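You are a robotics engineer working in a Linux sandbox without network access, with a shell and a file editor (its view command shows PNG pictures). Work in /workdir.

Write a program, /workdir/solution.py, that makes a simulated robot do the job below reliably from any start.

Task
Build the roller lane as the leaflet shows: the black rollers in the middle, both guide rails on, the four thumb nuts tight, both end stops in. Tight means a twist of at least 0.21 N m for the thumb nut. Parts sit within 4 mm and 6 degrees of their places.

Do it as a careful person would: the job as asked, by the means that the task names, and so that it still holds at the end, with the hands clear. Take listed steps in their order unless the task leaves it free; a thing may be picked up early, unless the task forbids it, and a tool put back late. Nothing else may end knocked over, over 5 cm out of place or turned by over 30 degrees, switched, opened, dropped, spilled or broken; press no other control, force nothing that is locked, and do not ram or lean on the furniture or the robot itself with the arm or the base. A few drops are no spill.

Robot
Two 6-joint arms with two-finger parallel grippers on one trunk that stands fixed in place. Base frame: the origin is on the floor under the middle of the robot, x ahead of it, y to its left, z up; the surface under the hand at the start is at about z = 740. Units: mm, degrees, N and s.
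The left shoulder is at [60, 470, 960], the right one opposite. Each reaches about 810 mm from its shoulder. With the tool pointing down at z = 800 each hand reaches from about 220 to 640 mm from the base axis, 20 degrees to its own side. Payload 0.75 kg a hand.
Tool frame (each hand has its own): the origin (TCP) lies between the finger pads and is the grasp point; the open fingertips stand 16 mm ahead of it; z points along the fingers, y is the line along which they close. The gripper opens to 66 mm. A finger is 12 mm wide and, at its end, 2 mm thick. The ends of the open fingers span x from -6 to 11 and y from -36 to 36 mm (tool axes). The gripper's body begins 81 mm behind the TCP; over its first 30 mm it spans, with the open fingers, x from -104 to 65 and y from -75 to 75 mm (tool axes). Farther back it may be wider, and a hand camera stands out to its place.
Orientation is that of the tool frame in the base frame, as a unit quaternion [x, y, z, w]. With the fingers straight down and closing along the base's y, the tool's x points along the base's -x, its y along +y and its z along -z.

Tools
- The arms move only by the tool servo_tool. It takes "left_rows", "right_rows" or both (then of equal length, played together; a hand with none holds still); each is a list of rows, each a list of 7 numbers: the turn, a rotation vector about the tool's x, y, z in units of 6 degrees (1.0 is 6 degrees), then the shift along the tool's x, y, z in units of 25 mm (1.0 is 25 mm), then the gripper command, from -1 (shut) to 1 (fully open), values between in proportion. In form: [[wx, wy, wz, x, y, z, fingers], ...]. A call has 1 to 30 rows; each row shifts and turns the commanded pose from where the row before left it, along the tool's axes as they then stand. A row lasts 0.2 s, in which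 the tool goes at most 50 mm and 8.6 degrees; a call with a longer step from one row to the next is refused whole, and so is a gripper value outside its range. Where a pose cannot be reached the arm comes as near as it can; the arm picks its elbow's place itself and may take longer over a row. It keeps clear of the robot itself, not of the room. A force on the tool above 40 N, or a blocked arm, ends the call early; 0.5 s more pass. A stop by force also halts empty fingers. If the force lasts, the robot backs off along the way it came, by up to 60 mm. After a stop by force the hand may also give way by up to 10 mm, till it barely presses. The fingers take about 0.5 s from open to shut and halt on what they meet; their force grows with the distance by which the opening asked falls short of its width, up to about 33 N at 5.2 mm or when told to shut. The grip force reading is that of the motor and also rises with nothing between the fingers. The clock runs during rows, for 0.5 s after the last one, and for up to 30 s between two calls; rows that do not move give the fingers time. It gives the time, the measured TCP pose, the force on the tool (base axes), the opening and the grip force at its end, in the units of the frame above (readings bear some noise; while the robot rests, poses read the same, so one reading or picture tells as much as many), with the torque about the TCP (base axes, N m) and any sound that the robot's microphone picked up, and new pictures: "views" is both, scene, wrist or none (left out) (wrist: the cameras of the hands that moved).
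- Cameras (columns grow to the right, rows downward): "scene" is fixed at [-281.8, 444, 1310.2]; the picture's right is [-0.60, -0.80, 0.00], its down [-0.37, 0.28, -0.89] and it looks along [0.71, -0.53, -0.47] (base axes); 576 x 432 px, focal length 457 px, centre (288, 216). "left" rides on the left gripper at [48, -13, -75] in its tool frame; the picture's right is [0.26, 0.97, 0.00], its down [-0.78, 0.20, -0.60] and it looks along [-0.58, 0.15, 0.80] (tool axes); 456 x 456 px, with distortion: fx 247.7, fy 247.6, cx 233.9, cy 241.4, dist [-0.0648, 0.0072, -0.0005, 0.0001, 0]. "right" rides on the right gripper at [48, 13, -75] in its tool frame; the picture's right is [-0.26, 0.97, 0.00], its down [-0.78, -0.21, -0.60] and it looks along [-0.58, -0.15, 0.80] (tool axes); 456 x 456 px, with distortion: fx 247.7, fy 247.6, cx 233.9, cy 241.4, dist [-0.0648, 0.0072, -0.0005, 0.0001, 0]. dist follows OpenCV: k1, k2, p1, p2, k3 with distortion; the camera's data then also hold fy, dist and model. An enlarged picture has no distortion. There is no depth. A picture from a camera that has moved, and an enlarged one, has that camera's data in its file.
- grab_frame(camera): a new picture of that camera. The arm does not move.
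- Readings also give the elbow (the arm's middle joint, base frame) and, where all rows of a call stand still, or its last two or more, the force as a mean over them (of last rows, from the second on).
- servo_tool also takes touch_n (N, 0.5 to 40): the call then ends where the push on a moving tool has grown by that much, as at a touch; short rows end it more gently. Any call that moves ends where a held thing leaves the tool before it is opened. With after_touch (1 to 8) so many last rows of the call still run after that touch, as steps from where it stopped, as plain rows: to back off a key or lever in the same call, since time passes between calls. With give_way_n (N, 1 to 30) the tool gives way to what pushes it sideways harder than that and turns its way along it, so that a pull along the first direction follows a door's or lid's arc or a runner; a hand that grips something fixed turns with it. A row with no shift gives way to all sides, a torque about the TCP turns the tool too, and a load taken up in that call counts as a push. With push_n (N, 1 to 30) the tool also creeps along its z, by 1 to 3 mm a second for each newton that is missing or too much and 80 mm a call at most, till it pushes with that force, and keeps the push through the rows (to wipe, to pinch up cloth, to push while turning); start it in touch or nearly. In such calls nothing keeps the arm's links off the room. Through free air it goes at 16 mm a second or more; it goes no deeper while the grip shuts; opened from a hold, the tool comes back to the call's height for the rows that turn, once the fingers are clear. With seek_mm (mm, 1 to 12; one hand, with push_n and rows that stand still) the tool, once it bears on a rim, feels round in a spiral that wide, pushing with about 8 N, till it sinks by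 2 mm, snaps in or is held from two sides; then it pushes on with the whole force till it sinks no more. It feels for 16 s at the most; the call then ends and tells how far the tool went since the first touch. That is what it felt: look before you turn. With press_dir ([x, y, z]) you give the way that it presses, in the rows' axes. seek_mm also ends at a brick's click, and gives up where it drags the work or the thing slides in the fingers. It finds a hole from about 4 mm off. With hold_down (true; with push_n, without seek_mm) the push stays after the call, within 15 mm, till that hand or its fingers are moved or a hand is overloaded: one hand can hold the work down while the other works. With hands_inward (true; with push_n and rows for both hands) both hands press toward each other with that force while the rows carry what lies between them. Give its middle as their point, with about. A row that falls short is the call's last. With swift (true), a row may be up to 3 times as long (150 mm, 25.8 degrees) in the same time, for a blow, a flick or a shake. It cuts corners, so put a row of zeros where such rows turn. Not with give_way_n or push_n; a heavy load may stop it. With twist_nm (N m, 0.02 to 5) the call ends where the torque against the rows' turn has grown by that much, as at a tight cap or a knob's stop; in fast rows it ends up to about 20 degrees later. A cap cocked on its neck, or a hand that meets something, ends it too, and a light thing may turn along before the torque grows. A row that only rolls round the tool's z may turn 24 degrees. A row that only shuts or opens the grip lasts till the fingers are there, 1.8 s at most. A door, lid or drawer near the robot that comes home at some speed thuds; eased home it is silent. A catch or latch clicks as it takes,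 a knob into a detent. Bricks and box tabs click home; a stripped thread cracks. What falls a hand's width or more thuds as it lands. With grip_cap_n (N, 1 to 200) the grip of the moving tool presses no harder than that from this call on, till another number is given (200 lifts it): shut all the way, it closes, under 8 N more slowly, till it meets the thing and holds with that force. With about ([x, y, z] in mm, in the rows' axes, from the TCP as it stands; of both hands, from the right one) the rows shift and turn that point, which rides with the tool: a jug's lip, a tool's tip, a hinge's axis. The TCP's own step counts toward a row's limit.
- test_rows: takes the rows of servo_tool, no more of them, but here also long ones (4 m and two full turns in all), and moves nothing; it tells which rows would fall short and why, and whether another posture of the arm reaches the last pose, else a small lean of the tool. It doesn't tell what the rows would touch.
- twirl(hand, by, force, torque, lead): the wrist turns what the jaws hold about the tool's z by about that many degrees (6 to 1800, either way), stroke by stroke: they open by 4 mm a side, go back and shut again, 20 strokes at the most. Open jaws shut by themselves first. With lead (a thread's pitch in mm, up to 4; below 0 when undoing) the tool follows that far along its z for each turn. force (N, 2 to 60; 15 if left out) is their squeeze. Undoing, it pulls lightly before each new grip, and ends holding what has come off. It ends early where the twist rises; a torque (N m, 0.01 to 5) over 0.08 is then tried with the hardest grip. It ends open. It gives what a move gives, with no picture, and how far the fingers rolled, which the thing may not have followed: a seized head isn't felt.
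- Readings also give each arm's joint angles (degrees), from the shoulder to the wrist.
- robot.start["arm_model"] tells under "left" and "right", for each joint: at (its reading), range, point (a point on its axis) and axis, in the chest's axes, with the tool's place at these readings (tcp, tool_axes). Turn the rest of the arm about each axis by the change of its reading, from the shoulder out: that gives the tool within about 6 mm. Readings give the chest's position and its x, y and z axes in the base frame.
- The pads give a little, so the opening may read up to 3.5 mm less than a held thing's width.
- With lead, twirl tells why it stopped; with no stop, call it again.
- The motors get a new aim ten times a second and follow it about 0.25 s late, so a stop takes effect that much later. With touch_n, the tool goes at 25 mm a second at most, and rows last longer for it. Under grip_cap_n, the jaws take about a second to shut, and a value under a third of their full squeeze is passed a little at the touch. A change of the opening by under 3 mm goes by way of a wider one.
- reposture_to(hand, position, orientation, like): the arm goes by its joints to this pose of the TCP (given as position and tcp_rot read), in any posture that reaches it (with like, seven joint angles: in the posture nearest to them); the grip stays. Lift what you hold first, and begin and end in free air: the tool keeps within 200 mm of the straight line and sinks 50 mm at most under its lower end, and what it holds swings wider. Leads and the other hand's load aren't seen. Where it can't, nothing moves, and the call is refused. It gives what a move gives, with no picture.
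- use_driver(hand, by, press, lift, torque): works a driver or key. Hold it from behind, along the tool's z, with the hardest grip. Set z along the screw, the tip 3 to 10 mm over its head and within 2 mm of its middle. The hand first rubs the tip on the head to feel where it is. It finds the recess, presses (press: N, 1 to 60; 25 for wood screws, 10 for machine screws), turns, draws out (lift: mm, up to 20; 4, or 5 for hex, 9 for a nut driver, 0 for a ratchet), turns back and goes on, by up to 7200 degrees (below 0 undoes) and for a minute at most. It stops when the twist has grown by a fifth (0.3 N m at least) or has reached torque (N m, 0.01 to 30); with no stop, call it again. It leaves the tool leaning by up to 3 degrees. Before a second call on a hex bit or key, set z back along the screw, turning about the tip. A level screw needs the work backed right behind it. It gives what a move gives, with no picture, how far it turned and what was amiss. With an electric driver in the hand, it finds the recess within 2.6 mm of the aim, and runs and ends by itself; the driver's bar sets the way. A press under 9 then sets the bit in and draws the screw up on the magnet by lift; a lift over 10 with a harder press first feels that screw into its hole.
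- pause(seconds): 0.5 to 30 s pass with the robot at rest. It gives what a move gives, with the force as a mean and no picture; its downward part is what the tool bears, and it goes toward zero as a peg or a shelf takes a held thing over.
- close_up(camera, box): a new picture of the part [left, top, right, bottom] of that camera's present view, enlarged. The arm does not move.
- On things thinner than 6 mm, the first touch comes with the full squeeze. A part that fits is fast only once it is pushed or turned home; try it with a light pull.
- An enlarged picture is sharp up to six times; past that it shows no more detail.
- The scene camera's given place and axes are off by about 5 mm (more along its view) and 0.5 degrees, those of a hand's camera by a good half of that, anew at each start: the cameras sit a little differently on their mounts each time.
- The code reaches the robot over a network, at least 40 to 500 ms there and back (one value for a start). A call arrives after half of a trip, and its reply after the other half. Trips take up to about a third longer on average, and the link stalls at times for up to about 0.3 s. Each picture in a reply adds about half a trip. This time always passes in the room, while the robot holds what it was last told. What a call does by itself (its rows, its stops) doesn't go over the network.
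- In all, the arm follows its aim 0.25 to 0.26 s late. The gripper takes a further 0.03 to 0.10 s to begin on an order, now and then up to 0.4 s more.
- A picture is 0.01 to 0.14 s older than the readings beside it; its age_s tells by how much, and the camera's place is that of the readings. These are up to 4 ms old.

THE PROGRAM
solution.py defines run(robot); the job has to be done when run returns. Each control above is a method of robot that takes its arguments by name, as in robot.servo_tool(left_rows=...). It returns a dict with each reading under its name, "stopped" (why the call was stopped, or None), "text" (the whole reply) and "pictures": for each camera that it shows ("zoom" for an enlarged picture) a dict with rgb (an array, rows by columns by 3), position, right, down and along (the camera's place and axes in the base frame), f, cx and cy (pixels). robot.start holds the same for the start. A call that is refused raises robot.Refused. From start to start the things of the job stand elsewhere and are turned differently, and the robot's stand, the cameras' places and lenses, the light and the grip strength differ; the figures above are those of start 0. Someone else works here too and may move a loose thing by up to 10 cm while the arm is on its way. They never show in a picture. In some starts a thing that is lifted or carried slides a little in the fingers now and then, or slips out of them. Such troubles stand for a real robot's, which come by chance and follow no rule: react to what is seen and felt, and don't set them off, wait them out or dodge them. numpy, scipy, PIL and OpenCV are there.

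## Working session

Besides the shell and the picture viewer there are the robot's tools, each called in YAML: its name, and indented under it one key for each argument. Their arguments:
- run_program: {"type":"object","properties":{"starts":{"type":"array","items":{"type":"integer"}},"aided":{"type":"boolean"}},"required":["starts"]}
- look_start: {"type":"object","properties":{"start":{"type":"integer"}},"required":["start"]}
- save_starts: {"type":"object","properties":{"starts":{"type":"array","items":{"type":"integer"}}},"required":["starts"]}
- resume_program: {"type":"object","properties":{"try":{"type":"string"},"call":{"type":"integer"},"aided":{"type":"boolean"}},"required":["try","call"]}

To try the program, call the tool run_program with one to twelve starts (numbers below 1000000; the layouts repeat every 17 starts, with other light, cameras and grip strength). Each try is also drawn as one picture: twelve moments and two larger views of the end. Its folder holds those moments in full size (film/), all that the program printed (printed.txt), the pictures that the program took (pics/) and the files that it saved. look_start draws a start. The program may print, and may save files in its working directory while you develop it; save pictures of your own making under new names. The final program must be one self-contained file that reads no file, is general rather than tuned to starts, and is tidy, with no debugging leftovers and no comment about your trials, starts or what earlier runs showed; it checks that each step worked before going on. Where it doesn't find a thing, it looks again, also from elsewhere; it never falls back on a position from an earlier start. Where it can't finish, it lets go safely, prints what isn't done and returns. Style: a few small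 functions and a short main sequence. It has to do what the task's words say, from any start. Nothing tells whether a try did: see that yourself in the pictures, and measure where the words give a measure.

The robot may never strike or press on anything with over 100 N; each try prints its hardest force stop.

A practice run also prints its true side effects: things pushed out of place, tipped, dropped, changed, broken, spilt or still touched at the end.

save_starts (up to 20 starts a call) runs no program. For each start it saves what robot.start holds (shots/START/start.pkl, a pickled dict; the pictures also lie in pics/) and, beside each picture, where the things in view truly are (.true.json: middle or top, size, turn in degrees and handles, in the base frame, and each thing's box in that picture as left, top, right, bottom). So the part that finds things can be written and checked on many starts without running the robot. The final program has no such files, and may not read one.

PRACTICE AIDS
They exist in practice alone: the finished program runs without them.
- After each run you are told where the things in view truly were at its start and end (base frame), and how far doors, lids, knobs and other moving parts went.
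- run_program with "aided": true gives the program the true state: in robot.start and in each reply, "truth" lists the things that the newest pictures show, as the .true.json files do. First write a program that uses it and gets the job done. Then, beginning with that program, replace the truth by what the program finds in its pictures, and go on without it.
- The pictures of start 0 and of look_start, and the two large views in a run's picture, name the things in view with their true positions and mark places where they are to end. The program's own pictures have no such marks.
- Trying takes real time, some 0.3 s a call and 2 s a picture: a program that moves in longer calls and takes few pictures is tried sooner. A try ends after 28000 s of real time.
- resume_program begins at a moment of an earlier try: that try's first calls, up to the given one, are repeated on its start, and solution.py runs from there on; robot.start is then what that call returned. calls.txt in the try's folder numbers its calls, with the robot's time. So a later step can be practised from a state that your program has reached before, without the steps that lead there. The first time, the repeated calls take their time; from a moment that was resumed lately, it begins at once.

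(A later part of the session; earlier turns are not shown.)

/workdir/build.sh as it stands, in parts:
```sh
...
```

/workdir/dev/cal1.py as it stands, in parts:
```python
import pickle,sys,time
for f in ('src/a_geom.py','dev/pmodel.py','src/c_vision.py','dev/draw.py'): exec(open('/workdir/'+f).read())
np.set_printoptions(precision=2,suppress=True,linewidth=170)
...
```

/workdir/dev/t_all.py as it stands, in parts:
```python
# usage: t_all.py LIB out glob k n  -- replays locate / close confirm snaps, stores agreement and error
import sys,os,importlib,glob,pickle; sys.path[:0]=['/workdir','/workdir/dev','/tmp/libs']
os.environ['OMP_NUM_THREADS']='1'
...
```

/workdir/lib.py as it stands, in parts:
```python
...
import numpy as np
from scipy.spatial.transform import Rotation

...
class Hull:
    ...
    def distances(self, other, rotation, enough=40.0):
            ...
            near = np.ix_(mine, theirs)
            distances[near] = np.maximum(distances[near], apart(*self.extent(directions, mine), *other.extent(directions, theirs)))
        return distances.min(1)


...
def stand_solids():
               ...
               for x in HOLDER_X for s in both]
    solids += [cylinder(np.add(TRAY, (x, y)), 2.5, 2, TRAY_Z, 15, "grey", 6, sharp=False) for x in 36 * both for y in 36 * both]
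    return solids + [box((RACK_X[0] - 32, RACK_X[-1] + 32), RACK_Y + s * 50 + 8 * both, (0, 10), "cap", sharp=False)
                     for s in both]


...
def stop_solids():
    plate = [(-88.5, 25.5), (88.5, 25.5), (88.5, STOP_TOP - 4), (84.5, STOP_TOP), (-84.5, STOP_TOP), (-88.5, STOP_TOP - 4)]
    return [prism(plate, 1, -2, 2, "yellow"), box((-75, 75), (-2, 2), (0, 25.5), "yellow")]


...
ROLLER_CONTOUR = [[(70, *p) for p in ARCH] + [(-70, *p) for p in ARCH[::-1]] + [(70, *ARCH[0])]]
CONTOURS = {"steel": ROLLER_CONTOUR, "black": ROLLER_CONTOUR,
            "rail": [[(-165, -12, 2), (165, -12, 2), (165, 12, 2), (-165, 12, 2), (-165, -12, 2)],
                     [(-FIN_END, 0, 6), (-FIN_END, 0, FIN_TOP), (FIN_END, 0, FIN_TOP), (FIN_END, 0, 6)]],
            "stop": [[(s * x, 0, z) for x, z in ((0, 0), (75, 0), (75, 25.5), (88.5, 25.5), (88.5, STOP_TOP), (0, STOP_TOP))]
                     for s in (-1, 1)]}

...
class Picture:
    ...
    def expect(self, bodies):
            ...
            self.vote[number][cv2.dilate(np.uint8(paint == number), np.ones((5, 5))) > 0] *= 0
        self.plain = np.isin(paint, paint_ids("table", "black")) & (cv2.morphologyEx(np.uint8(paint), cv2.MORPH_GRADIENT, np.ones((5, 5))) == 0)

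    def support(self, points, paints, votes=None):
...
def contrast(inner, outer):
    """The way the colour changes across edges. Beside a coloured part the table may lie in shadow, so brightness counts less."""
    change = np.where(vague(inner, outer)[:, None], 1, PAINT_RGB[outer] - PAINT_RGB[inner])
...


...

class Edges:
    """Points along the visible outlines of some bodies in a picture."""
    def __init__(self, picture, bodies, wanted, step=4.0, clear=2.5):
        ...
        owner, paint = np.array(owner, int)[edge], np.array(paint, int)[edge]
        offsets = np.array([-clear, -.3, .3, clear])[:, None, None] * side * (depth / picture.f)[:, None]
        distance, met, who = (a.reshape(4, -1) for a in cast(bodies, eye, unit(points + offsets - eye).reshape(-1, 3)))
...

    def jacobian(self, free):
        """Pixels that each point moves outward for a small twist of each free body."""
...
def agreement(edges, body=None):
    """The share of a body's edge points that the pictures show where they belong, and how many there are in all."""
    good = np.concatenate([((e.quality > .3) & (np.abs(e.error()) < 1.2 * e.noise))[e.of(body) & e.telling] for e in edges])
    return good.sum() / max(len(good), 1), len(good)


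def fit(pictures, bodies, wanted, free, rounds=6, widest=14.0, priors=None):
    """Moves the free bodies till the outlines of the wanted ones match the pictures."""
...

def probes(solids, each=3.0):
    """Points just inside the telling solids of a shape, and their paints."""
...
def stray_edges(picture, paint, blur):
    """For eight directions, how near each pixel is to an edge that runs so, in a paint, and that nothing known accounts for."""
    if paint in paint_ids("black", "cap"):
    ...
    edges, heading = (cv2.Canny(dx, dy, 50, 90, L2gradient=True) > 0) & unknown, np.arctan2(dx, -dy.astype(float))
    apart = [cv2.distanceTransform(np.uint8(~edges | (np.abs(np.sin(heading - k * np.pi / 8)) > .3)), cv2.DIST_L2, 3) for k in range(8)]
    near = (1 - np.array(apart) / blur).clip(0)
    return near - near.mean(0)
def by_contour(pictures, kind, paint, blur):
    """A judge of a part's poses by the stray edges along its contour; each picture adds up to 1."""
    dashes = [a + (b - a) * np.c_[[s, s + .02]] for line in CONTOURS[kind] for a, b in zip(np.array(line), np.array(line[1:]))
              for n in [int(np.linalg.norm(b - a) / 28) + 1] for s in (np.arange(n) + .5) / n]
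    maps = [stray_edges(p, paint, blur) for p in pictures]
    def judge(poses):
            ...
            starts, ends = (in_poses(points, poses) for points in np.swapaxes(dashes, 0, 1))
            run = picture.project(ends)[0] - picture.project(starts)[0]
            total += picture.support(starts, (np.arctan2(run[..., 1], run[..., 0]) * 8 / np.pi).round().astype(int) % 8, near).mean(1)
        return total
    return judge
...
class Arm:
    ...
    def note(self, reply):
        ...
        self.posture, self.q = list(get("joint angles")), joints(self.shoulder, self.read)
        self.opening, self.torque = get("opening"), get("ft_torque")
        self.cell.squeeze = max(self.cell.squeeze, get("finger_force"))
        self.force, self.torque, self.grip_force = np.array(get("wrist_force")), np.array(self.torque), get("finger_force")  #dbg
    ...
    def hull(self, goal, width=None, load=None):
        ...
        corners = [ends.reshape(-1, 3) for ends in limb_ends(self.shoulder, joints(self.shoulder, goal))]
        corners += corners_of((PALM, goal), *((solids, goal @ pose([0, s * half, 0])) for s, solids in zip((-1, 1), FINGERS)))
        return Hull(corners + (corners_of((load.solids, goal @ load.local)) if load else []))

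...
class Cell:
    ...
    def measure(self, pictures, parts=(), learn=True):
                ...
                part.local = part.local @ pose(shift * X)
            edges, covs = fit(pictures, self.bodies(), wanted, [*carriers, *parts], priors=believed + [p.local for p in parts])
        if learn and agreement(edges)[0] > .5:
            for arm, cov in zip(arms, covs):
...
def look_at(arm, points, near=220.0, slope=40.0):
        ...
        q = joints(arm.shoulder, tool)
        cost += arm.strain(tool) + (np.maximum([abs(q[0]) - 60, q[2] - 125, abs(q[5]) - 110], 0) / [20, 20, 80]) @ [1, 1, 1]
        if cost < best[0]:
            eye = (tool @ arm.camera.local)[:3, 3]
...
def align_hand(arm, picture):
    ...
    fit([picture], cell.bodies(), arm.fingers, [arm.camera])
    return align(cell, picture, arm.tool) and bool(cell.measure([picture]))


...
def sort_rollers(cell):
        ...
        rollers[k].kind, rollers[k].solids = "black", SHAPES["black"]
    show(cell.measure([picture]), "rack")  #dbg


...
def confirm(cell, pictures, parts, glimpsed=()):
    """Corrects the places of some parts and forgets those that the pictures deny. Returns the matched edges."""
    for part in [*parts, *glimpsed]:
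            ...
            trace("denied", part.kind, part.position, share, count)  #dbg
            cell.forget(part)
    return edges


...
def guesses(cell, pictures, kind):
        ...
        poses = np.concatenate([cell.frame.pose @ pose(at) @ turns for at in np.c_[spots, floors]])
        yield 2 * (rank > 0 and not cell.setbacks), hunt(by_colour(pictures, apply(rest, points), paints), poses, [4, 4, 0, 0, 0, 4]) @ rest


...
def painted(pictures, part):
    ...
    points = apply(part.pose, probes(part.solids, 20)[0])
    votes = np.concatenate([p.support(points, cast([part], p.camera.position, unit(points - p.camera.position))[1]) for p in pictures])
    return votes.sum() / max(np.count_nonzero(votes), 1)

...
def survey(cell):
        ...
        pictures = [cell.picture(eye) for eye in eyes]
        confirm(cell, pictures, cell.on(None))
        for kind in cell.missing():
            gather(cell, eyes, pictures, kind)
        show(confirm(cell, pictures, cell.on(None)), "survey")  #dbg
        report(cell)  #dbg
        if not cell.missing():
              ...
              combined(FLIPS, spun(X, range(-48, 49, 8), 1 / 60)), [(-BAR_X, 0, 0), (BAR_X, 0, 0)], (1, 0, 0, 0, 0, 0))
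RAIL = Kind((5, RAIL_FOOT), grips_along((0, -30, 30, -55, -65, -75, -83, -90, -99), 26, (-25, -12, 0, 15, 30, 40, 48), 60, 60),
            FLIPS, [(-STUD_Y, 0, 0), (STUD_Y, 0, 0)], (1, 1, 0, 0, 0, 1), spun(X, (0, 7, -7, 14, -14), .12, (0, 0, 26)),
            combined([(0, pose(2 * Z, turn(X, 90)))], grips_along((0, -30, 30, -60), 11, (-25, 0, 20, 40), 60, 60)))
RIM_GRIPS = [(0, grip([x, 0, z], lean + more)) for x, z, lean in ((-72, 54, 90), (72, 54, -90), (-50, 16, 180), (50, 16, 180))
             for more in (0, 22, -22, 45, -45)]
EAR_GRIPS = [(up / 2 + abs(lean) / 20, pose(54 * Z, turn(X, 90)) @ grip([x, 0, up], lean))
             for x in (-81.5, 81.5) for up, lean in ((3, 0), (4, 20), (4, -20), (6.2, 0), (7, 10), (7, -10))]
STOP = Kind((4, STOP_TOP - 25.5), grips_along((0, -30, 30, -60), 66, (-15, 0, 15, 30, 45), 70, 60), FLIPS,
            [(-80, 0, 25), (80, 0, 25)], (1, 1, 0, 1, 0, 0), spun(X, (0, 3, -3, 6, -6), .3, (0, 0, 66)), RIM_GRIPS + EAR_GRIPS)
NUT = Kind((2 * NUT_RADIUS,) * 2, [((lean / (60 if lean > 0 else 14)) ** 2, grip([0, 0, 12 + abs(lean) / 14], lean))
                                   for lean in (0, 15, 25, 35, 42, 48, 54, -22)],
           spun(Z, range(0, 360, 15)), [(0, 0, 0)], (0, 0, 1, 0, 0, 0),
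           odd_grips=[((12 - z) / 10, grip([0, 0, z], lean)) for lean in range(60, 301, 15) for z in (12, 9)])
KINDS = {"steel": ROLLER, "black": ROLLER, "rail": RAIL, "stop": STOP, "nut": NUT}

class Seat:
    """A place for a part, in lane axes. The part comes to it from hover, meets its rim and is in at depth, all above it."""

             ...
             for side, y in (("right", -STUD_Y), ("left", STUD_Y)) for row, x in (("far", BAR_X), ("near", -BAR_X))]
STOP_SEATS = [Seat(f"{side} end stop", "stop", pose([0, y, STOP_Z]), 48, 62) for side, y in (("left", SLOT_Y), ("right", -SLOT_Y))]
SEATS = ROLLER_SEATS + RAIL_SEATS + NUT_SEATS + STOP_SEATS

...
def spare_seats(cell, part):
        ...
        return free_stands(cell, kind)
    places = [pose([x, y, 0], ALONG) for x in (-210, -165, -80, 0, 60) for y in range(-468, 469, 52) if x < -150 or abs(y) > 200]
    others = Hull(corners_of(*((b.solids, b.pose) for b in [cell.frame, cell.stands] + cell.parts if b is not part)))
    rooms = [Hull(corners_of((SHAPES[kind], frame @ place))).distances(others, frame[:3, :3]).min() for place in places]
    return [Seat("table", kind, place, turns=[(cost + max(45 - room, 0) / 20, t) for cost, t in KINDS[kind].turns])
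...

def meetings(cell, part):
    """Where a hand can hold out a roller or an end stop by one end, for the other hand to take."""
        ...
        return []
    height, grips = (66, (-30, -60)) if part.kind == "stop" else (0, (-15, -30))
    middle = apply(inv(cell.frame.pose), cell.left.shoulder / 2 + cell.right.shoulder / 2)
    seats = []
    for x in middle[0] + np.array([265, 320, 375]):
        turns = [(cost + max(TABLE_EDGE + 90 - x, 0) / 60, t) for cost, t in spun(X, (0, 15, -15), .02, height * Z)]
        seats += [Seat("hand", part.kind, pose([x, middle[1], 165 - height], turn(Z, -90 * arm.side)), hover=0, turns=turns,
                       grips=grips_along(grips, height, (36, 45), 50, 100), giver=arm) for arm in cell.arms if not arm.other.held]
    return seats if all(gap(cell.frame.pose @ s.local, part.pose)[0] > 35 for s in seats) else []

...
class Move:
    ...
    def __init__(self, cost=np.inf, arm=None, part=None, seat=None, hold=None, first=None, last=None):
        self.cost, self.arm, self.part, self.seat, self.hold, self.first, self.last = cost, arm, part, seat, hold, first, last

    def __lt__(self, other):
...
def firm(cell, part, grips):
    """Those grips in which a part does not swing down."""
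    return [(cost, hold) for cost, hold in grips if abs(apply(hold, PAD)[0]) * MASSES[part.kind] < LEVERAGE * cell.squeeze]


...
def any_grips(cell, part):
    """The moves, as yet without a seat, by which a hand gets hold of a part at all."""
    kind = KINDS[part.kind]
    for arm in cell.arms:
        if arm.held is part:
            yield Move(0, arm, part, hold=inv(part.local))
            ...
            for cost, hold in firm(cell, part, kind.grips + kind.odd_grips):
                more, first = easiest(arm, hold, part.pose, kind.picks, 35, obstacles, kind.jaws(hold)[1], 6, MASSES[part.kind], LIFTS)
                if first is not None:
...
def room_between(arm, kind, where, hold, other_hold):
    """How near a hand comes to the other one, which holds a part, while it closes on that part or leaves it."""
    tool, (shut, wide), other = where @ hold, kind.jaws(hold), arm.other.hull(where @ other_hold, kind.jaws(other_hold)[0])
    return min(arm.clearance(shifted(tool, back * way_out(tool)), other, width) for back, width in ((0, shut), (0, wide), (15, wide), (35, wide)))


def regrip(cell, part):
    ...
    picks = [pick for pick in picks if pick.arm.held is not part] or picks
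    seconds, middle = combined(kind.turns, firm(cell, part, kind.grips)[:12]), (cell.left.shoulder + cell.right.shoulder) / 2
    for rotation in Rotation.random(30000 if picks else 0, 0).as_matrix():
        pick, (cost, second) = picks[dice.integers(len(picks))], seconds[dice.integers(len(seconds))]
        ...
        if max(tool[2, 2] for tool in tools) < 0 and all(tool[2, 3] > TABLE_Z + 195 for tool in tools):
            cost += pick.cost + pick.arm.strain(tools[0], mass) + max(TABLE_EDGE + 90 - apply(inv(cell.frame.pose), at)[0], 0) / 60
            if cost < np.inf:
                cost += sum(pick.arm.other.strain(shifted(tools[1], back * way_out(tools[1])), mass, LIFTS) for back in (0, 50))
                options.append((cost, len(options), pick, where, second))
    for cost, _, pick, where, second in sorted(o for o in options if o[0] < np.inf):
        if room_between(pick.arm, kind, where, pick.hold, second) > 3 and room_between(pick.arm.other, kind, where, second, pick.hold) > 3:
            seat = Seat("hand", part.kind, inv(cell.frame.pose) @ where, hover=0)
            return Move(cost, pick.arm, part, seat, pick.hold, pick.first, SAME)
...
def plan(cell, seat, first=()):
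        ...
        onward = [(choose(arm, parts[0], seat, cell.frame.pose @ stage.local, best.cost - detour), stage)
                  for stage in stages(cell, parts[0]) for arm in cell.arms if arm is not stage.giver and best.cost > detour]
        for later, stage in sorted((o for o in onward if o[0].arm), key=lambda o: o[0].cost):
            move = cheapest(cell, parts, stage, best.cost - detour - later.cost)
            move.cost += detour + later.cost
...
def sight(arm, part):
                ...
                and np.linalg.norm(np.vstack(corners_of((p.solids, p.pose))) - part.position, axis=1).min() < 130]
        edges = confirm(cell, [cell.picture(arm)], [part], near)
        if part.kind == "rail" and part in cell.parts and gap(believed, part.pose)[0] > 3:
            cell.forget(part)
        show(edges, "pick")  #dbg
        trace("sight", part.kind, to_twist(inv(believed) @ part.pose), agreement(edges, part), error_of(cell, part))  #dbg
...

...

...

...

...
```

```bash
cd /workdir; cp -r src src_036; python3 - <<'E'
import sys; sys.path.insert(0,'/workdir/dev'); from ed import sub
# side effects out of debug lines
sub('g_','''    show(cell.measure([picture]), "rack")  #dbg
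''','''    cell.measure([picture])
''')
sub('g_','''        show(confirm(cell, pictures, cell.on(None)), "survey")  #dbg
''','''        confirm(cell, pictures, cell.on(None))
''')
sub('g_','''forgets those that the pictures deny. Returns the matched edges."""''','''forgets those that the pictures deny."""''')
sub('g_','''            cell.forget(part)
    return edges
''','''            cell.forget(part)
    cell.edges = edges; show(edges, "confirm")  #dbg
''')
sub('i_','''        edges = confirm(cell, [cell.picture(arm)], [part], near)''','''        confirm(cell, [cell.picture(arm)], [part], near)''')
sub('i_','''        show(edges, "pick")  #dbg
''','')
sub('i_','agreement(edges, part), error_of(cell, part))  #dbg','agreement(cell.edges, part), error_of(cell, part))  #dbg')
sub('k_','''    edges = confirm(cell, [cell.picture(arm) for''','''    confirm(cell, [cell.picture(arm) for''')
sub('k_','''    show(edges, "review")  #dbg
''','')
sub('k_','agreement(edges, cell.built[seat])])  #dbg','agreement(cell.edges, cell.built[seat])])  #dbg')
# long lines
sub('a_','''            distances[near] = np.maximum(distances[near], apart(*self.extent(directions, mine), *other.extent(directions, theirs)))
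''','''            finer = apart(*self.extent(directions, mine), *other.extent(directions, theirs))
            distances[near] = np.maximum(distances[near], finer)
''')
sub('b_model','''    solids += [cylinder(np.add(TRAY, (x, y)), 2.5, 2, TRAY_Z, 15, "grey", 6, sharp=False) for x in 36 * both for y in 36 * both]
''','''    solids += [cylinder(np.add(TRAY, (x, y)), 2.5, 2, TRAY_Z, 15, "grey", 6, sharp=False)
               for x in 36 * both for y in 36 * both]
''')
sub('b_model','''    plate = [(-88.5, 25.5), (88.5, 25.5), (88.5, STOP_TOP - 4), (84.5, STOP_TOP), (-84.5, STOP_TOP), (-88.5, STOP_TOP - 4)]
''','''    half = [(88.5, 25.5), (88.5, STOP_TOP - 4), (84.5, STOP_TOP)]
    plate = half + [(-x, z) for x, z in half[::-1]]
''')
sub('b_model','''            "stop": [[(s * x, 0, z) for x, z in ((0, 0), (75, 0), (75, 25.5), (88.5, 25.5), (88.5, STOP_TOP), (0, STOP_TOP))]
                     for s in (-1, 1)]}''','''            "stop": [[(s * x, 0, z) for x, z in STOP_CONTOUR] for s in (-1, 1)]}''')
sub('b_model','''CONTOURS = {"steel"''','''STOP_CONTOUR = (0, 0), (75, 0), (75, 25.5), (88.5, 25.5), (88.5, STOP_TOP), (0, STOP_TOP)
CONTOURS = {"steel"''')
sub('c_','''        self.plain = np.isin(paint, paint_ids("table", "black")) & (cv2.morphologyEx(np.uint8(paint), cv2.MORPH_GRADIENT, np.ones((5, 5))) == 0)
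''','''        borders = cv2.morphologyEx(np.uint8(paint), cv2.MORPH_GRADIENT, np.ones((5, 5)))
        self.plain = np.isin(paint, paint_ids("table", "black")) & (borders == 0)
''')
sub('c_','''"""The way the colour changes across edges. Beside a coloured part the table may lie in shadow, so brightness counts less."""''',
 '''"""The way the colour changes across edges. Beside a coloured part, where shadows lie, brightness counts less."""''')
sub('c_','''    good = np.concatenate([((e.quality > .3) & (np.abs(e.error()) < 1.2 * e.noise))[e.of(body) & e.telling] for e in edges])
''','''    good = np.concatenate([e.matched()[e.of(body) & e.telling] for e in edges])
''')
sub('c_','''    def jacobian(self, free):''','''    def matched(self):
        return (self.quality > .3) & (np.abs(self.error()) < 1.2 * self.noise)

    def jacobian(self, free):''')
sub('c_','''"""For eight directions, how near each pixel is to an edge that runs so, in a paint, and that nothing known accounts for."""''',
 '''"""For eight directions, how near each pixel is to an edge in a paint that nothing known accounts for."""''')
sub('c_','''    apart = [cv2.distanceTransform(np.uint8(~edges | (np.abs(np.sin(heading - k * np.pi / 8)) > .3)), cv2.DIST_L2, 3) for k in range(8)]
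''','''    askew = [np.abs(np.sin(heading - k * np.pi / 8)) > .3 for k in range(8)]
    apart = [cv2.distanceTransform(np.uint8(~edges | wrong), cv2.DIST_L2, 3) for wrong in askew]
''')
sub('c_','''    dashes = [a + (b - a) * np.c_[[s, s + .02]] for line in CONTOURS[kind] for a, b in zip(np.array(line), np.array(line[1:]))
''','''    sides = [side for line in CONTOURS[kind] for side in zip(np.array(line), np.array(line[1:]))]
    dashes = [a + (b - a) * np.c_[[s, s + .02]] for a, b in sides
''')
sub('c_','''            total += picture.support(starts, (np.arctan2(run[..., 1], run[..., 0]) * 8 / np.pi).round().astype(int) % 8, near).mean(1)
''','''            heading = (np.arctan2(run[..., 1], run[..., 0]) * 8 / np.pi).round().astype(int) % 8
            total += picture.support(starts, heading, near).mean(1)
''')
sub('c_','''            run = picture.project(ends)[0] - picture.project(starts)[0]
            heading = (np.arctan2(run[..., 1], run[..., 0])''','''            along = picture.project(ends)[0] - picture.project(starts)[0]
            heading = (np.arctan2(along[..., 1], along[..., 0])''')
sub('d_','''        corners += corners_of((PALM, goal), *((solids, goal @ pose([0, s * half, 0])) for s, solids in zip((-1, 1), FINGERS)))
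''','''        corners += corners_of((PALM, goal), *zip(FINGERS, [goal @ pose(side * half * Y) for side in (-1, 1)]))
''')
sub('d_','''        self.opening, self.torque = get("opening"), get("ft_torque")
''','''        self.opening, self.torque = get("opening"), np.array(get("ft_torque"))
''')
sub('e_','''            edges, covs = fit(pictures, self.bodies(), wanted, [*carriers, *parts], priors=believed + [p.local for p in parts])
''','''            priors = believed + [p.local for p in parts]
            edges, covs = fit(pictures, self.bodies(), wanted, [*carriers, *parts], priors=priors)
''')
sub('f_','''        cost += arm.strain(tool) + (np.maximum([abs(q[0]) - 60, q[2] - 125, abs(q[5]) - 110], 0) / [20, 20, 80]) @ [1, 1, 1]
''','''        awkward = np.maximum([abs(q[0]) - 60, q[2] - 125, abs(q[5]) - 110], 0) / [20, 20, 80]
        cost += arm.strain(tool) + awkward.sum()
''')
sub('g_','''        yield 2 * (rank > 0 and not cell.setbacks), hunt(by_colour(pictures, apply(rest, points), paints), poses, [4, 4, 0, 0, 0, 4]) @ rest
''','''        found = hunt(by_colour(pictures, apply(rest, points), paints), poses, [4, 4, 0, 0, 0, 4])
        yield 2 * (rank > 0 and not cell.setbacks), found @ rest
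''')
sub('g_','''    votes = np.concatenate([p.support(points, cast([part], p.camera.position, unit(points - p.camera.position))[1]) for p in pictures])
''','''    facing = lambda eye: cast([part], eye, unit(points - eye))[1]
    votes = np.concatenate([p.support(points, facing(p.camera.position)) for p in pictures])
''')
sub('h_','''RAIL = Kind((5, RAIL_FOOT), grips_along((0, -30, 30, -55, -65, -75, -83, -90, -99), 26, (-25, -12, 0, 15, 30, 40, 48), 60, 60),
            FLIPS, [(-STUD_Y, 0, 0), (STUD_Y, 0, 0)], (1, 1, 0, 0, 0, 1), spun(X, (0, 7, -7, 14, -14), .12, (0, 0, 26)),
            combined([(0, pose(2 * Z, turn(X, 90)))], grips_along((0, -30, 30, -60), 11, (-25, 0, 20, 40), 60, 60)))
RIM_GRIPS = [(0, grip([x, 0, z], lean + more)) for x, z, lean in ((-72, 54, 90), (72, 54, -90), (-50, 16, 180), (50, 16, 180))
             for more in (0, 22, -22, 45, -45)]
''','''FIN_GRIPS = grips_along((0, -30, 30, -55, -65, -75, -83, -90, -99), 26, (-25, -12, 0, 15, 30, 40, 48), 60, 60)
FOOT_GRIPS = combined([(0, pose(2 * Z, turn(X, 90)))], grips_along((0, -30, 30, -60), 11, (-25, 0, 20, 40), 60, 60))
RAIL = Kind((5, RAIL_FOOT), FIN_GRIPS, FLIPS, [(-STUD_Y, 0, 0), (STUD_Y, 0, 0)], (1, 1, 0, 0, 0, 1),
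            spun(X, (0, 7, -7, 14, -14), .12, (0, 0, 26)), FOOT_GRIPS)
RIM_GRIPS = [(0, grip([x, 0, z], lean + more))
             for x, z, lean in ((-72, 54, 90), (72, 54, -90), (-50, 16, 180), (50, 16, 180))
             for more in (0, 22, -22, 45, -45)]
''')
sub('h_','''            [(-80, 0, 25), (80, 0, 25)], (1, 1, 0, 1, 0, 0), spun(X, (0, 3, -3, 6, -6), .3, (0, 0, 66)), RIM_GRIPS + EAR_GRIPS)
NUT = Kind((2 * NUT_RADIUS,) * 2, [((lean / (60 if lean > 0 else 14)) ** 2, grip([0, 0, 12 + abs(lean) / 14], lean))
                                   for lean in (0, 15, 25, 35, 42, 48, 54, -22)],
           spun(Z, range(0, 360, 6)), [(0, 0, 0)], (0, 0, 1, 0, 0, 0),
''','''            [(-80, 0, 25), (80, 0, 25)], (1, 1, 0, 1, 0, 0), spun(X, (0, 3, -3, 6, -6), .3, (0, 0, 66)),
            RIM_GRIPS + EAR_GRIPS)
KNURL_GRIPS = [((lean / (60 if lean > 0 else 14)) ** 2, grip([0, 0, 12 + abs(lean) / 14], lean))
               for lean in (0, 15, 25, 35, 42, 48, 54, -22)]
NUT = Kind((2 * NUT_RADIUS,) * 2, KNURL_GRIPS, spun(Z, range(0, 360, 6)), [(0, 0, 0)], (0, 0, 1, 0, 0, 0),
''')
sub('h_','''"""A place for a part, in lane axes. The part comes to it from hover, meets its rim and is in at depth, all above it."""''',
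'''"""A place for a part, in lane axes, with the heights at which the part hovers, meets the rim and is in."""''')
sub('h_','''STOP_SEATS = [Seat(f"{side} end stop", "stop", pose([0, y, STOP_Z]), 48, 62) for side, y in (("left", SLOT_Y), ("right", -SLOT_Y))]''',
'''STOP_SEATS = [Seat(f"{side} end stop", "stop", pose([0, y, STOP_Z]), 48, 62)
              for side, y in (("left", SLOT_Y), ("right", -SLOT_Y))]''')
sub('h_','''    places = [pose([x, y, 0], ALONG) for x in (-210, -165, -80, 0, 60) for y in range(-468, 469, 52) if x < -150 or abs(y) > 200]
''','''    places = [pose([x, y, 0], ALONG) for x in (-210, -165, -80, 0, 60) for y in range(-468, 469, 52)
              if x < -150 or abs(y) > 200]
''')
sub('h_','''    height, grips = (66, (-30, -60)) if part.kind == "stop" else (0, (-15, -30))
    middle =''','''    height, places = (66, (-30, -60)) if part.kind == "stop" else (0, (-15, -30))
    grips = grips_along(places, height, (36, 45), 50, 100)
    middle =''')
sub('h_','''        seats += [Seat("hand", part.kind, pose([x, middle[1], 165 - height], turn(Z, -90 * arm.side)), hover=0, turns=turns,
                       grips=grips_along(grips, height, (36, 45), 50, 100), giver=arm) for arm in cell.arms if not arm.other.held]
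''','''        seats += [Seat("hand", part.kind, pose([x, middle[1], 165 - height], turn(Z, -90 * arm.side)),
                       hover=0, turns=turns, grips=grips, giver=arm) for arm in cell.arms if not arm.other.held]
''')
sub('h_','''        self.cost, self.arm, self.part, self.seat, self.hold, self.first, self.last = cost, arm, part, seat, hold, first, last
''','''        self.cost, self.arm, self.part, self.seat = cost, arm, part, seat
        self.hold, self.first, self.last = hold, first, last
''')
sub('h_','''    return [(cost, hold) for cost, hold in grips if abs(apply(hold, PAD)[0]) * MASSES[part.kind] < LEVERAGE * cell.squeeze]
''','''    lever = LEVERAGE * cell.squeeze / MASSES[part.kind]
    return [(cost, hold) for cost, hold in grips if abs(apply(hold, PAD)[0]) < lever]
''')
sub('h_','''    kind = KINDS[part.kind]
    for arm in cell.arms:
        if arm.held is part:''','''    kind, mass = KINDS[part.kind], MASSES[part.kind]
    for arm in cell.arms:
        if arm.held is part:''')
sub('h_','kind.jaws(hold)[1], 6, MASSES[part.kind], LIFTS)','kind.jaws(hold)[1], 6, mass, LIFTS)')
sub('h_','''    tool, (shut, wide), other = where @ hold, kind.jaws(hold), arm.other.hull(where @ other_hold, kind.jaws(other_hold)[0])
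    return min(arm.clearance(shifted(tool, back * way_out(tool)), other, width) for back, width in ((0, shut), (0, wide), (15, wide), (35, wide)))
''','''    tool, (shut, wide) = where @ hold, kind.jaws(hold)
    other = arm.other.hull(where @ other_hold, kind.jaws(other_hold)[0])
    return min(arm.clearance(shifted(tool, back * way_out(tool)), other, width)
               for back, width in ((0, shut), (0, wide), (15, wide), (35, wide)))
''')
sub('h_','''    seconds, middle = combined(kind.turns, firm(cell, part, kind.grips)[:12]), (cell.left.shoulder + cell.right.shoulder) / 2
''','''    seconds = combined(kind.turns, firm(cell, part, kind.grips)[:12])
    middle = (cell.left.shoulder + cell.right.shoulder) / 2
''')
sub('h_','''            cost += pick.cost + pick.arm.strain(tools[0], mass) + max(TABLE_EDGE + 90 - apply(inv(cell.frame.pose), at)[0], 0) / 60
            if cost < np.inf:
                cost += sum(pick.arm.other.strain(shifted(tools[1], back * way_out(tools[1])), mass, LIFTS) for back in (0, 50))
''','''            cost += pick.cost + pick.arm.strain(tools[0], mass) + near_edge(apply(inv(cell.frame.pose), at)[0])
            if cost < np.inf:
                approach = [shifted(tools[1], back * way_out(tools[1])) for back in (0, 50)]
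                cost += sum(pick.arm.other.strain(tool, mass, LIFTS) for tool in approach)
''')
sub('h_','''        turns = [(cost + max(TABLE_EDGE + 90 - x, 0) / 60, t) for''','''        turns = [(cost + near_edge(x), t) for''')
sub('h_','''def meetings(cell, part):''','''def near_edge(x):
    """The cost of handing a part over so near the table's edge that it could fall to the floor."""
    return max(TABLE_EDGE + 90 - x, 0) / 60


def meetings(cell, part):''')
sub('h_','''        if room_between(pick.arm, kind, where, pick.hold, second) > 3 and room_between(pick.arm.other, kind, where, second, pick.hold) > 3:
''','''        hands = (pick.arm, pick.hold, second), (pick.arm.other, second, pick.hold)
        if all(room_between(arm, kind, where, *holds) > 3 for arm, *holds in hands):
'''.replace('*holds','*both'))
sub('h_','''                  for stage in stages(cell, parts[0]) for arm in cell.arms if arm is not stage.giver and best.cost > detour]
''','''                  for stage in stages(cell, parts[0]) for arm in cell.arms
                  if arm is not stage.giver and best.cost > detour]
''')
sub('j_','''"""Turns the nut down from a height, at last in short strokes. Tells whether it then resists as a tight one does."""''',
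'''"""Turns the nut down from a height, at last in short strokes. Tells whether it then resists as if tight."""''')
sub('j_','''        short, twist, firm = min(44, self.length), 0, 0''','''        short, twist, resisted = min(44, self.length), 0, 0''')
sub('j_','''            firm = firm + 1 if max(self.stroke(height, short, halting=True)) - friction > TIGHT else 0
            if firm == 2:''','''            resisted = resisted + 1 if max(self.stroke(height, short, halting=True)) - friction > TIGHT else 0
            if resisted == 2:''')
# take and place in smaller pieces
s=open('src/i_carry.py').read()
a=s.index('def take(move):'); b=s.index('def wiggle(')
s=s[:a]+'''def reach_for(move):
    """Brings the open fingers round a part, looking at it on the way. Returns the pose of the grip."""
    arm, part = move.arm, move.part
    grasp = lambda: part.pose @ move.first @ move.hold
    above = lambda up: shifted(grasp(), up * way_out(grasp()))
    arm.width = OPEN
    travel(arm, next((above(up) for up in (65, 50) if arm.strain(above(up)) < np.inf), above(35)))
    sight(arm, part)
    slide(arm, above(28), KINDS[part.kind].jaws(move.hold)[1], 8)
    arm.settle(above(28), 1.5)
    sight(arm, part)
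    slide(arm, above(4), step=5)
    arm.correct(arm.goal, [PAD])
    slide(arm, grasp())
    arm.settle(grasp())
    if np.linalg.norm(arm.miss(grasp(), [PAD])) > 4:
        raise Trouble(f"the fingers do not get down to the {part.kind}")
    return grasp()


def take(move):
    """Grips a part, from the table or from the other hand, and lifts it."""
    arm, part, giving = move.arm, move.part, move.arm.other.held is move.part
    if not giving:
        park(arm.other)
    grasp = reach_for(move)
    arm.set_fingers(0)
    trace("gripped", part.kind, to_twist(inv(grasp) @ arm.pose), arm.opening)  #dbg
    slid = to_twist(move.hold @ inv(arm.pose) @ part.pose @ move.first) * looseness(move.hold)
    before = part.local, part.parent
    part.local, part.parent, arm.held = inv(move.hold) @ from_twist(slid), arm.tool, part
    if not holds(arm):
        part.local, part.parent = before
        let_go(arm)
        if not giving:
            arm.cell.forget(part)
        raise Trouble(f"the fingers missed the {part.kind}")
    if giving:
        let_go(arm.other)
        park(arm.other)
    else:
        slide(arm, shifted(grasp, 35 * Z), step=5)


'''+s[b:]
a=s.index('def place(move):'); b=s.index('def carry_out(')
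s=s[:a]+'''def release(move):
    """Lets go of a part that is down in its seat, and looks whether it comes to sit there."""
    arm, part, seat, cell = move.arm, move.part, move.seat, move.arm.cell
    home = cell.frame.pose @ seat.local
    where = home @ move.last
    if seat in RAIL_SEATS and abs(where[0, 2]) > .3 and part.position[2] > where[2, 3] + 3:
        tip_upright(arm, where)
    at_rest = min((t for _, t in KINDS[part.kind].turns), key=lambda t: gap(t, move.last)[1])
    part.put(shifted(home, (seat.depth - 1) * Z) @ at_rest, None, part.cov)
    let_go(arm)
    for _ in range(3):
        if not locate(cell, close_looks(arm, part), part, (1.5, 1.5, 3, 4, 2, .7)):
            cell.forget(part)
            raise Trouble(f"the {part.kind} did not stay where it was put")
        trace("PLACED", seat.name, misfit(part, home, seat), error_of(cell, part))  #dbg
        if seat.name == "table" or sits(part, home, seat):
            return claim(cell)
        cell.call("pause", seconds=10)
    raise Trouble(f"the {part.kind} does not sit right")


def place(move):
    """Sets the held part in its seat. One that has turned too far in the fingers is kept for another move."""
    arm, part, seat = move.arm, move.part, move.seat
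    where = arm.cell.frame.pose @ seat.local @ move.last
    hover = lambda: shifted(where, seat.hover * Z) @ inv(part.local)
    park(arm.other)
    travel(arm, hover())
    if seat.hover == 0:
        return
    with suppress(Trouble):
        look_at(arm.other, apply(shifted(where, seat.rim * Z), KINDS[part.kind].points) - 6 * X)
    if not seen_in_hand(arm, part):
        raise Trouble(f"the {part.kind} is not seen in the fingers")
    trace("in hand", error_of(arm.cell, part))  #dbg
    if arm.strain(hover()) + arm.strain(where @ inv(part.local)) < np.inf:
        slide(arm, hover())
        if not lower(arm, seat, where):
            raise Trouble(f"the {part.kind} does not go in")
        release(move)


'''+s[b:]
open('src/i_carry.py','w').write(s)
# Edges in smaller pieces
s=open('src/c_vision.py').read()
a=s.index('class Edges:'); b=s.index('        offsets = np.array([-clear')
s=s[:a]+'''def outlines(eye, bodies, wanted):
    """The edges that can bound some of the bodies as seen from an eye, with the body number and the paint of each."""
    ends, owner, paint = [np.zeros((0, 2, 3))], [], []
    for number, body in enumerate(bodies):
        if body in wanted:
            t = body.pose
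            local_eye = apply(inv(t), eye)
            for solid in body.solids:
                if solid.sharp:
                    ends.append(apply(t, solid.outline(local_eye)))
                    owner += [number] * len(ends[-1])
                    paint += [PAINT_NAMES.index(solid.paint)] * len(ends[-1])
    return np.concatenate(ends), np.array(owner, int), np.array(paint, int)


def beads(picture, ends, step):
    """Points some pixels apart along edges: their places, the direction across them, their depths and their edges."""
    along = ends[:, 1] - ends[:, 0]
    pixels, depth = picture.project(ends)
    aside = ((pixels < 0).all(1) | (pixels > picture.size).all(1)).any(1) & (depth > 15).all(1)
    counts = np.ceil(np.linalg.norm(along, axis=1) * picture.f / 200 + 1e-6).astype(int).clip(1, 600) * ~aside
    edge = np.repeat(np.arange(len(ends)), counts)
    share = (np.arange(len(edge)) - np.repeat(np.cumsum(counts) - counts, counts) + .5) / counts[edge]
    points = ends[edge, 0] + along[edge] * share[:, None]
    pixels, depth = picture.project(points)
    side = cross(unit(points - picture.camera.position), along[edge] / counts[edge, None])
    length = np.linalg.norm(side, axis=1) * picture.f / np.maximum(depth, 1)
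    length *= (depth > 15) & picture.inside(pixels, 3)
    keep = np.diff(np.floor(np.cumsum(length) / step), prepend=0) > 0
    return points[keep], unit(side[keep]), depth[keep], edge[keep]


class Edges:
    """Points along the visible outlines of some bodies in a picture."""

    def __init__(self, picture, bodies, wanted, step=4.0, clear=2.5):
        self.picture, self.bodies = picture, bodies
        eye = picture.camera.position
        ends, owner, paint = outlines(eye, bodies, wanted)
        points, side, depth, edge = beads(picture, ends, step)
        owner, paint = owner[edge], paint[edge]
'''+s[b:]
a=s.index('def fit(pictures'); b=s.index('def probes(')
s=s[:a]+'''def adjust(edges, free, priors, firmness, width):
    """Moves the free bodies a step toward the matched edges, heeding those within a share of their reach."""
    normal = firmness.copy()
    pull = firmness @ np.concatenate([to_twist(inv(b.local) @ p) for b, p in zip(free, priors)])
    for e in edges:
        j, error = e.jacobian(free), e.error()
        scale = np.maximum(e.reach * width, .6 * e.noise)
        weight = e.quality / (1 + (error / scale) ** 2) ** 2 / np.maximum(scale, e.noise) ** 2
        normal += j.T @ (j * weight[:, None])
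        pull += j.T @ (error * weight)
    cov = np.linalg.inv(normal)
    for body, twist in zip(free, (cov @ pull).reshape(-1, 6)):
        body.local = body.local @ from_twist(twist)
    for e in edges:
        e.locate()
    return cov


def fit(pictures, bodies, wanted, free, rounds=6, widest=14.0, priors=None):
    """Moves the free bodies till the outlines of the wanted ones match the pictures."""
    priors = priors or [b.local.copy() for b in free]
    prior_cov = block_diag(*(body.cov for body in free))
    sights = [[b for b in bodies if b is not p.camera.parent] for p in pictures]
    for picture, sight in zip(pictures, sights):
        if picture.rgb is None:
            picture.balance(sight)
    edges, firmness = [None] * len(pictures), np.linalg.inv(prior_cov)
    for k in range(rounds):
        limit = widest * (2.5 / widest) ** (k / max(rounds - 2, 1))
        edges = [e if e and e.fresh() else Edges(p, sight, wanted) for e, p, sight in zip(edges, pictures, sights)]
        for e in edges:
            j = e.jacobian(free)
            doubt = np.sqrt(((j @ prior_cov) * j).sum(1))
            e.reach = np.maximum(np.minimum(2 + 2.5 * doubt, limit), 2.5 * e.noise)
            e.match(e.reach)
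        for width in .5 * .6 ** np.arange(4):
            cov = adjust(edges, free, priors, firmness, width)
    return edges, [cov[6 * k:6 * k + 6, 6 * k:6 * k + 6] for k in range(len(free))]


'''+s[b:]
open('src/c_vision.py','w').write(s)
sub('a_','from scipy.spatial','from scipy.linalg import block_diag\nfrom scipy.spatial')
E
head -12 src/a_geom.py; ./build.sh final; grep -n '' solution.py | awk 'length>125' | cut -c1-170; ./build.sh dev/tools.py; cp solution.py lib.py; cat dev/t_all.py | head -40; cat /tmp/sweep/out.txt | grep -v "is built" | cut -c1-150; wc -l /tmp/sweep/out.txt
```

```text
from contextlib import suppress
from math import acos, atan2, cos, hypot, sin

import cv2
import numpy as np
from scipy.linalg import block_diag
from scipy.spatial.transform import Rotation

(X, Y, Z), SAME = np.eye(3), np.eye(4)


class Trouble(Exception):
1124:        wanted = [self.frame, self.stands, *parts, *self.on(self.frame), *(f for a in arms for f in a.fingers if a.held)]
1163:    """Ways to a pose as corners in the joints: straight, over what is in the way, and drawn back toward the shoulder."""
1436:    """Looks over the table, first where a part was lost and then from more and more places, till every part is known."""
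1456:    return [arm.cell.picture(arm)] + [arm.cell.picture(eye, surroundings(part)) for eye in [None] + [arm.other] * helped]
1497:    """How one kind of part is handled: its widths along y and z, its grips, the turns that leave it the same, the points
1674:                more, first = easiest(arm, hold, part.pose, kind.picks, 35, obstacles, kind.jaws(hold)[1], 6, mass, LIFTS)
1982:        """Grips the nut, turns it clockwise, lets go and swings back. Returns the twists at its halts and at its end."""
# usage: t_all.py LIB out glob k n  -- replays locate / close confirm snaps, stores agreement and error
import sys,os,importlib,glob,pickle; sys.path[:0]=['/workdir','/workdir/dev','/tmp/libs']
os.environ['OMP_NUM_THREADS']='1'
sys.modules['lib']=importlib.import_module(sys.argv[1])
from unsnap import *
k,n=map(int,sys.argv[4].split('/')); out={}
for f in sorted(glob.glob('/workdir/runs/'+sys.argv[3]))[k::n]:
    if not f.endswith(('locate.pkl','confirm.pkl')): continue
    cell,pics,part,d=load(f)
    if part is None or ('parts' in d and (len(d['parts'])>1 or len(pics)>1)): continue
    part.cov=S.spread(*d['doubt']) if 'doubt' in d else S.spread(2.5,2.5,1,1,1,1.5)
    e=cell.measure(pics,[part]); err=S.error_of(cell,part)
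    out[f]=dict(kind=part.kind,tag='held' if part.parent in (cell.left.tool,cell.right.tool) else 'placed' if 'doubt' in d else 'sight',share=S.agreement(e,part)[0],all=S.agreement(e)[0],err=err[1] if err else None,
                tilt=np.degrees(np.arccos(np.clip(part.pose[2,2],-1,1))),ttilt=err[5] if err else None, pose=part.pose)
pickle.dump(out,open(sys.argv[2],'wb'))
13:595:-50 :: 13:595:-50 Stopped: there is no place to leave the nut Not done: steel roller 1, black roller 2, black roller 3, steel roller 4, far gui
12:595:100 :: 12:595:100 Stopped: no hand can bring a part to the place of the near left thumb nut Not done: near left thumb nut, left end stop, right
15:595:100 :: 15:595:100 Stopped: there is no place to leave the nut Not done: steel roller 1, black roller 2, black roller 3, steel roller 4, far gui
66 /tmp/sweep/out.txt
```

```bash
cd /workdir; python3 - <<'E'
import sys; sys.path.insert(0,'/workdir/dev'); from ed import sub
sub('e_','''        wanted = [self.frame, self.stands, *parts, *self.on(self.frame), *(f for a in arms for f in a.fingers if a.held)]
''','''        fingers = [finger for arm in arms for finger in arm.fingers if arm.held]
        wanted = [self.frame, self.stands, *parts, *self.on(self.frame), *fingers]
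''')
sub('f_','"""Ways to a pose as corners in the joints: straight, over what is in the way, and drawn back toward the shoulder."""','"""Ways to a pose as corners in the joints: straight, over what is in the way, and drawn toward the shoulder."""')
sub('g_','"""Looks over the table, first where a part was lost and then from more and more places, till every part is known."""','"""Looks over the table, first where a part was lost and then from ever more places, till every part is known."""')
sub('g_','''    return [arm.cell.picture(arm)] + [arm.cell.picture(eye, surroundings(part)) for eye in [None] + [arm.other] * helped]
''','''    others = [None] + [arm.other] * helped
    return [arm.cell.picture(arm)] + [arm.cell.picture(eye, surroundings(part)) for eye in others]
''')
sub('h_','''    """How one kind of part is handled: its widths along y and z, its grips, the turns that leave it the same, the points
    that must fit, the shifts and turns that its seat leaves free, and the odd grips for one that has fallen over."""''',
'''    """How one kind of part is handled.

    It has its widths along y and z, its grips, the turns that leave it the same, the points that must fit, the shifts
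    and turns that its seat leaves free, the turns by which a grip may be off, and odd grips for when it has fallen over.
    """'''.replace('and odd grips for when it has fallen over','and odd grips for one fallen over'))
sub('h_','''                more, first = easiest(arm, hold, part.pose, kind.picks, 35, obstacles, kind.jaws(hold)[1], 6, mass, LIFTS)
''','''                wide = kind.jaws(hold)[1]
                more, first = easiest(arm, hold, part.pose, kind.picks, 35, obstacles, wide, 6, mass, LIFTS)
''')
sub('j_','"""Grips the nut, turns it clockwise, lets go and swings back. Returns the twists at its halts and at its end."""','"""Grips the nut, turns it clockwise, lets go and swings back. Returns the twists at its halts and its end."""')
E
./build.sh final; awk 'length>120' solution.py | cut -c1-170; ./build.sh dev/tools.py; cp solution.py lib.py; mkdir -p /tmp/libs; cat src_036/*.py dev/tools.py > /tmp/libs/old36.py; cp lib.py /tmp/libs/new36.py
python3 dev/t_all.py old36 /tmp/o.pkl '035_start30[01]/snap*' 0/6; python3 dev/t_all.py new36 /tmp/n.pkl '035_start30[01]/snap*' 0/6; python3 - <<'E'
import pickle,numpy as np
a,b=[pickle.load(open(f,'rb')) for f in('/tmp/o.pkl','/tmp/n.pkl')]
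print(len(a),max(np.abs(a[k]['pose']-b[k]['pose']).max() for k in a),max(abs(a[k]['share']-b[k]['share']) for k in a))
E
cp solution.py /tmp/sweep/sol.py; sleep 400;  cat /tmp/sweep/out.txt | grep -v "is built" | cut -c1-150; wc -l /tmp/sweep/out.txt
```

```text
        return (self.vote if votes is None else votes)[paints, row, column] * (free & self.inside(pixels) & (depth > 15))
        return np.array([(602 - far) / 25, (far - 200) / 60, (69.6 - q[1]) / 5, (110 - abs(q[3])) / 60, (q[4] - 12) / 20,
21 0.04725339078777324 0.005319148936170248
13:595:-50 :: 13:595:-50 Stopped: there is no place to leave the nut Not done: steel roller 1, black roller 2, black roller 3, steel roller 4, far gui
12:595:100 :: 12:595:100 Stopped: no hand can bring a part to the place of the near left thumb nut Not done: near left thumb nut, left end stop, right
15:595:100 :: 15:595:100 Stopped: there is no place to leave the nut Not done: steel roller 1, black roller 2, black roller 3, steel roller 4, far gui
2:545:100 :: 2:545:100 CRASH 
7:495:100 :: 7:495:100 CRASH 
9:445:-50 :: 9:445:-50 CRASH 
8:445:-100 :: 8:445:-100 CRASH 
12:445:50 :: 12:445:50 CRASH 
13:595:-100 :: 13:595:-100 CRASH 
14:595:100 :: 14:595:100 CRASH 
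16:545:100 :: 16:545:100 CRASH 
15:595:0 :: 15:595:0 CRASH 
3:495:100 :: 3:495:100 CRASH 
80 /tmp/sweep/out.txt
```

```bash
cd /workdir; grep -A30 CRASH /tmp/fake/2:545:100/trace.txt | tail -8
```

```text
    review(cell, seats)
    ~~~~~~^^^^^^^^^^^^^
  File "/tmp/sweep/sol.py", line 2147, in review
    trace("REVIEW", seat.name, seat in cell.built and [misfit(cell.built[seat], cell.frame.pose @ seat.local, seat), agreement(cell.edges, cell.built[seat])])  #dbg
                                                                                                                               ^^^^^^^^^^
AttributeError: 'Cell' object has no attribute 'edges'

END calls 174 cpu 4.82 MB 95
```

```bash
cd /workdir; echo "Cell.edges=[]" >> dev/tools.py; python3 - <<'E'
import sys; sys.path.insert(0,'/workdir/dev'); from ed import sub
sub('c_','''        return (self.vote if votes is None else votes)[paints, row, column] * (free & self.inside(pixels) & (depth > 15))
''','''        votes = self.vote if votes is None else votes
        return votes[paints, row, column] * (free & self.inside(pixels) & (depth > 15))
''')
sub('d_','''        return np.array([(602 - far) / 25, (far - 200) / 60, (69.6 - q[1]) / 5, (110 - abs(q[3])) / 60, (q[4] - 12) / 20,
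                         (121 - q[4]) / 15, (168 - abs(q[5])) / 30, (125 - abs(q[0])) / 20,
''','''        return np.array([(602 - far) / 25, (far - 200) / 60, (69.6 - q[1]) / 5, (110 - abs(q[3])) / 60,
                         (q[4] - 12) / 20, (121 - q[4]) / 15, (168 - abs(q[5])) / 30, (125 - abs(q[0])) / 20,
''')
E
./build.sh dev/tools.py; cp solution.py lib.py; cp solution.py /tmp/sweep/sol.py; (grep CRASH /tmp/sweep/out.txt | cut -d' ' -f1; echo 12:595:100) > /tmp/sweep/jobs2.txt; SOL=/tmp/sweep/sol.py xargs -a /tmp/sweep/jobs2.txt -P2 -I{} sh -c 'r=$(timeout 170 python3 dev/fake.py {} 2>&1 | tr "\n" " "); echo "{} :: $r"' | cut -c1-200; grep -c TROUBLE /tmp/fake/*:*/trace.txt | grep -v ':0$'; grep -h WRENCH /tmp/fake/*:*/trace.txt | awk '{print $4}' | sort -n | uniq -c | head -5
```

```text
2:545:100 :: 2:545:100 The roller lane is built. 
7:495:100 :: 7:495:100 The roller lane is built. 
8:445:-100 :: 8:445:-100 The roller lane is built. 
9:445:-50 :: 9:445:-50 The roller lane is built. 
13:595:-100 :: 13:595:-100 The roller lane is built. 
12:445:50 :: 12:445:50 The roller lane is built. 
14:595:100 :: 14:595:100 The roller lane is built. 
16:545:100 :: 16:545:100 The roller lane is built. 
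15:595:0 :: 15:595:0 The roller lane is built. 
3:495:100 :: 3:495:100 The roller lane is built. 
12:595:100 :: 12:595:100 The roller lane is built. 
/tmp/fake/15:595:100/trace.txt:8
     12 25
      8 50
      6 60
      7 70
      5 75
```

```bash
cd /workdir; cat > dev/t_wr.py <<'E'
import sys,os; sys.path.insert(0,'/workdir/dev'); os.makedirs('/tmp/fake/x',exist_ok=True); os.chdir('/tmp/fake/x')
import numpy as np
from fake import S,Fake
v=list(map(int,sys.argv[1].split(':'))); f=Fake(v[0],v[1:]); cell=S.Cell(f); S.find_station(cell)
for s in S.ROLLER_SEATS+S.RAIL_SEATS: cell.add(s.kind,cell.frame.pose@s.local,cell.frame)
seat=S.NUT_SEATS[int(sys.argv[2])]; arm=getattr(cell,sys.argv[3]); ob=cell.obstacles(arm,[],with_other=False); home=cell.frame.pose@seat.local
for lean in (42,48,54,60):
    hold=S.grip([0,0,12+lean/14],lean); w=S.Wrench(arm,home,hold); print(lean,w.first,w.length)
    for a in range(0,360,5):
        lo,hi=w.pose(0,a),w.pose(14,a); c=max(arm.strain(lo),arm.strain(hi))
        if c<np.inf: print('   ',a,round(c,2),round(arm.clearance(lo,ob,40),1),arm.room(lo,0,S.HOLDS).round(1))
E
python3 dev/t_wr.py 14:595:100 0 right;
```

```text
42 0 0
48 0 0
54 50 25
    20 0.76 0.8 [0.4 6.5 0.4 1.3 0.8 6.3 4.2 4.4 1.2]
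    25 0.49 1.3 [0.6 6.5 0.7 1.4 0.5 6.6 4.6 4.4 1.2]
    30 0.5 3.2 [0.7 6.4 0.8 1.6 0.4 6.7 5.1 4.5 1.2]
    35 0.52 3.3 [0.7 6.4 0.9 1.8 0.4 6.8 5.5 4.6 1.2]
    40 0.48 3.5 [0.6 6.4 0.8 1.5 0.4 6.7 4.9 4.6 1.2]
    45 0.55 3.8 [0.5 6.5 0.6 1.4 0.6 6.4 4.4 4.7 1.2]
    50 1.07 4.1 [0.3 6.6 0.2 1.2 0.9 6.1 4.1 4.8 1.2]
60 0 0
    15 0.56 0.2 [0.6 6.4 0.4 0.9 0.7 6.4 3.3 4.3 1.2]
    20 0.46 0.4 [0.9 6.3 0.8 0.9 0.4 6.8 3.5 4.3 1.3]
    25 0.85 0.8 [1.  6.3 1.1 1.  0.1 7.2 3.8 4.4 1.3]
    45 0.65 -2.0 [1.  6.3 1.  1.  0.2 7.  3.6 4.7 1.3]
    50 0.42 -1.2 [0.8 6.4 0.7 0.9 0.5 6.6 3.4 4.8 1.3]
    55 0.9 -1.4 [0.5 6.5 0.2 0.9 0.8 6.2 3.3 4.9 1.2]
```

```bash
cd /workdir; python3 - <<'E'
import sys; sys.path.insert(0,'/workdir/dev'); from ed import sub
sub('j_','range(130 // step, 3, -1)','range(130 // step, 2, -1)')
E
./build.sh dev/tools.py; cp solution.py lib.py; cp -r src src_040; df -h /workdir | tail -1
```

```text
/dev/vda        252G  9.2G   73G  12% /
```

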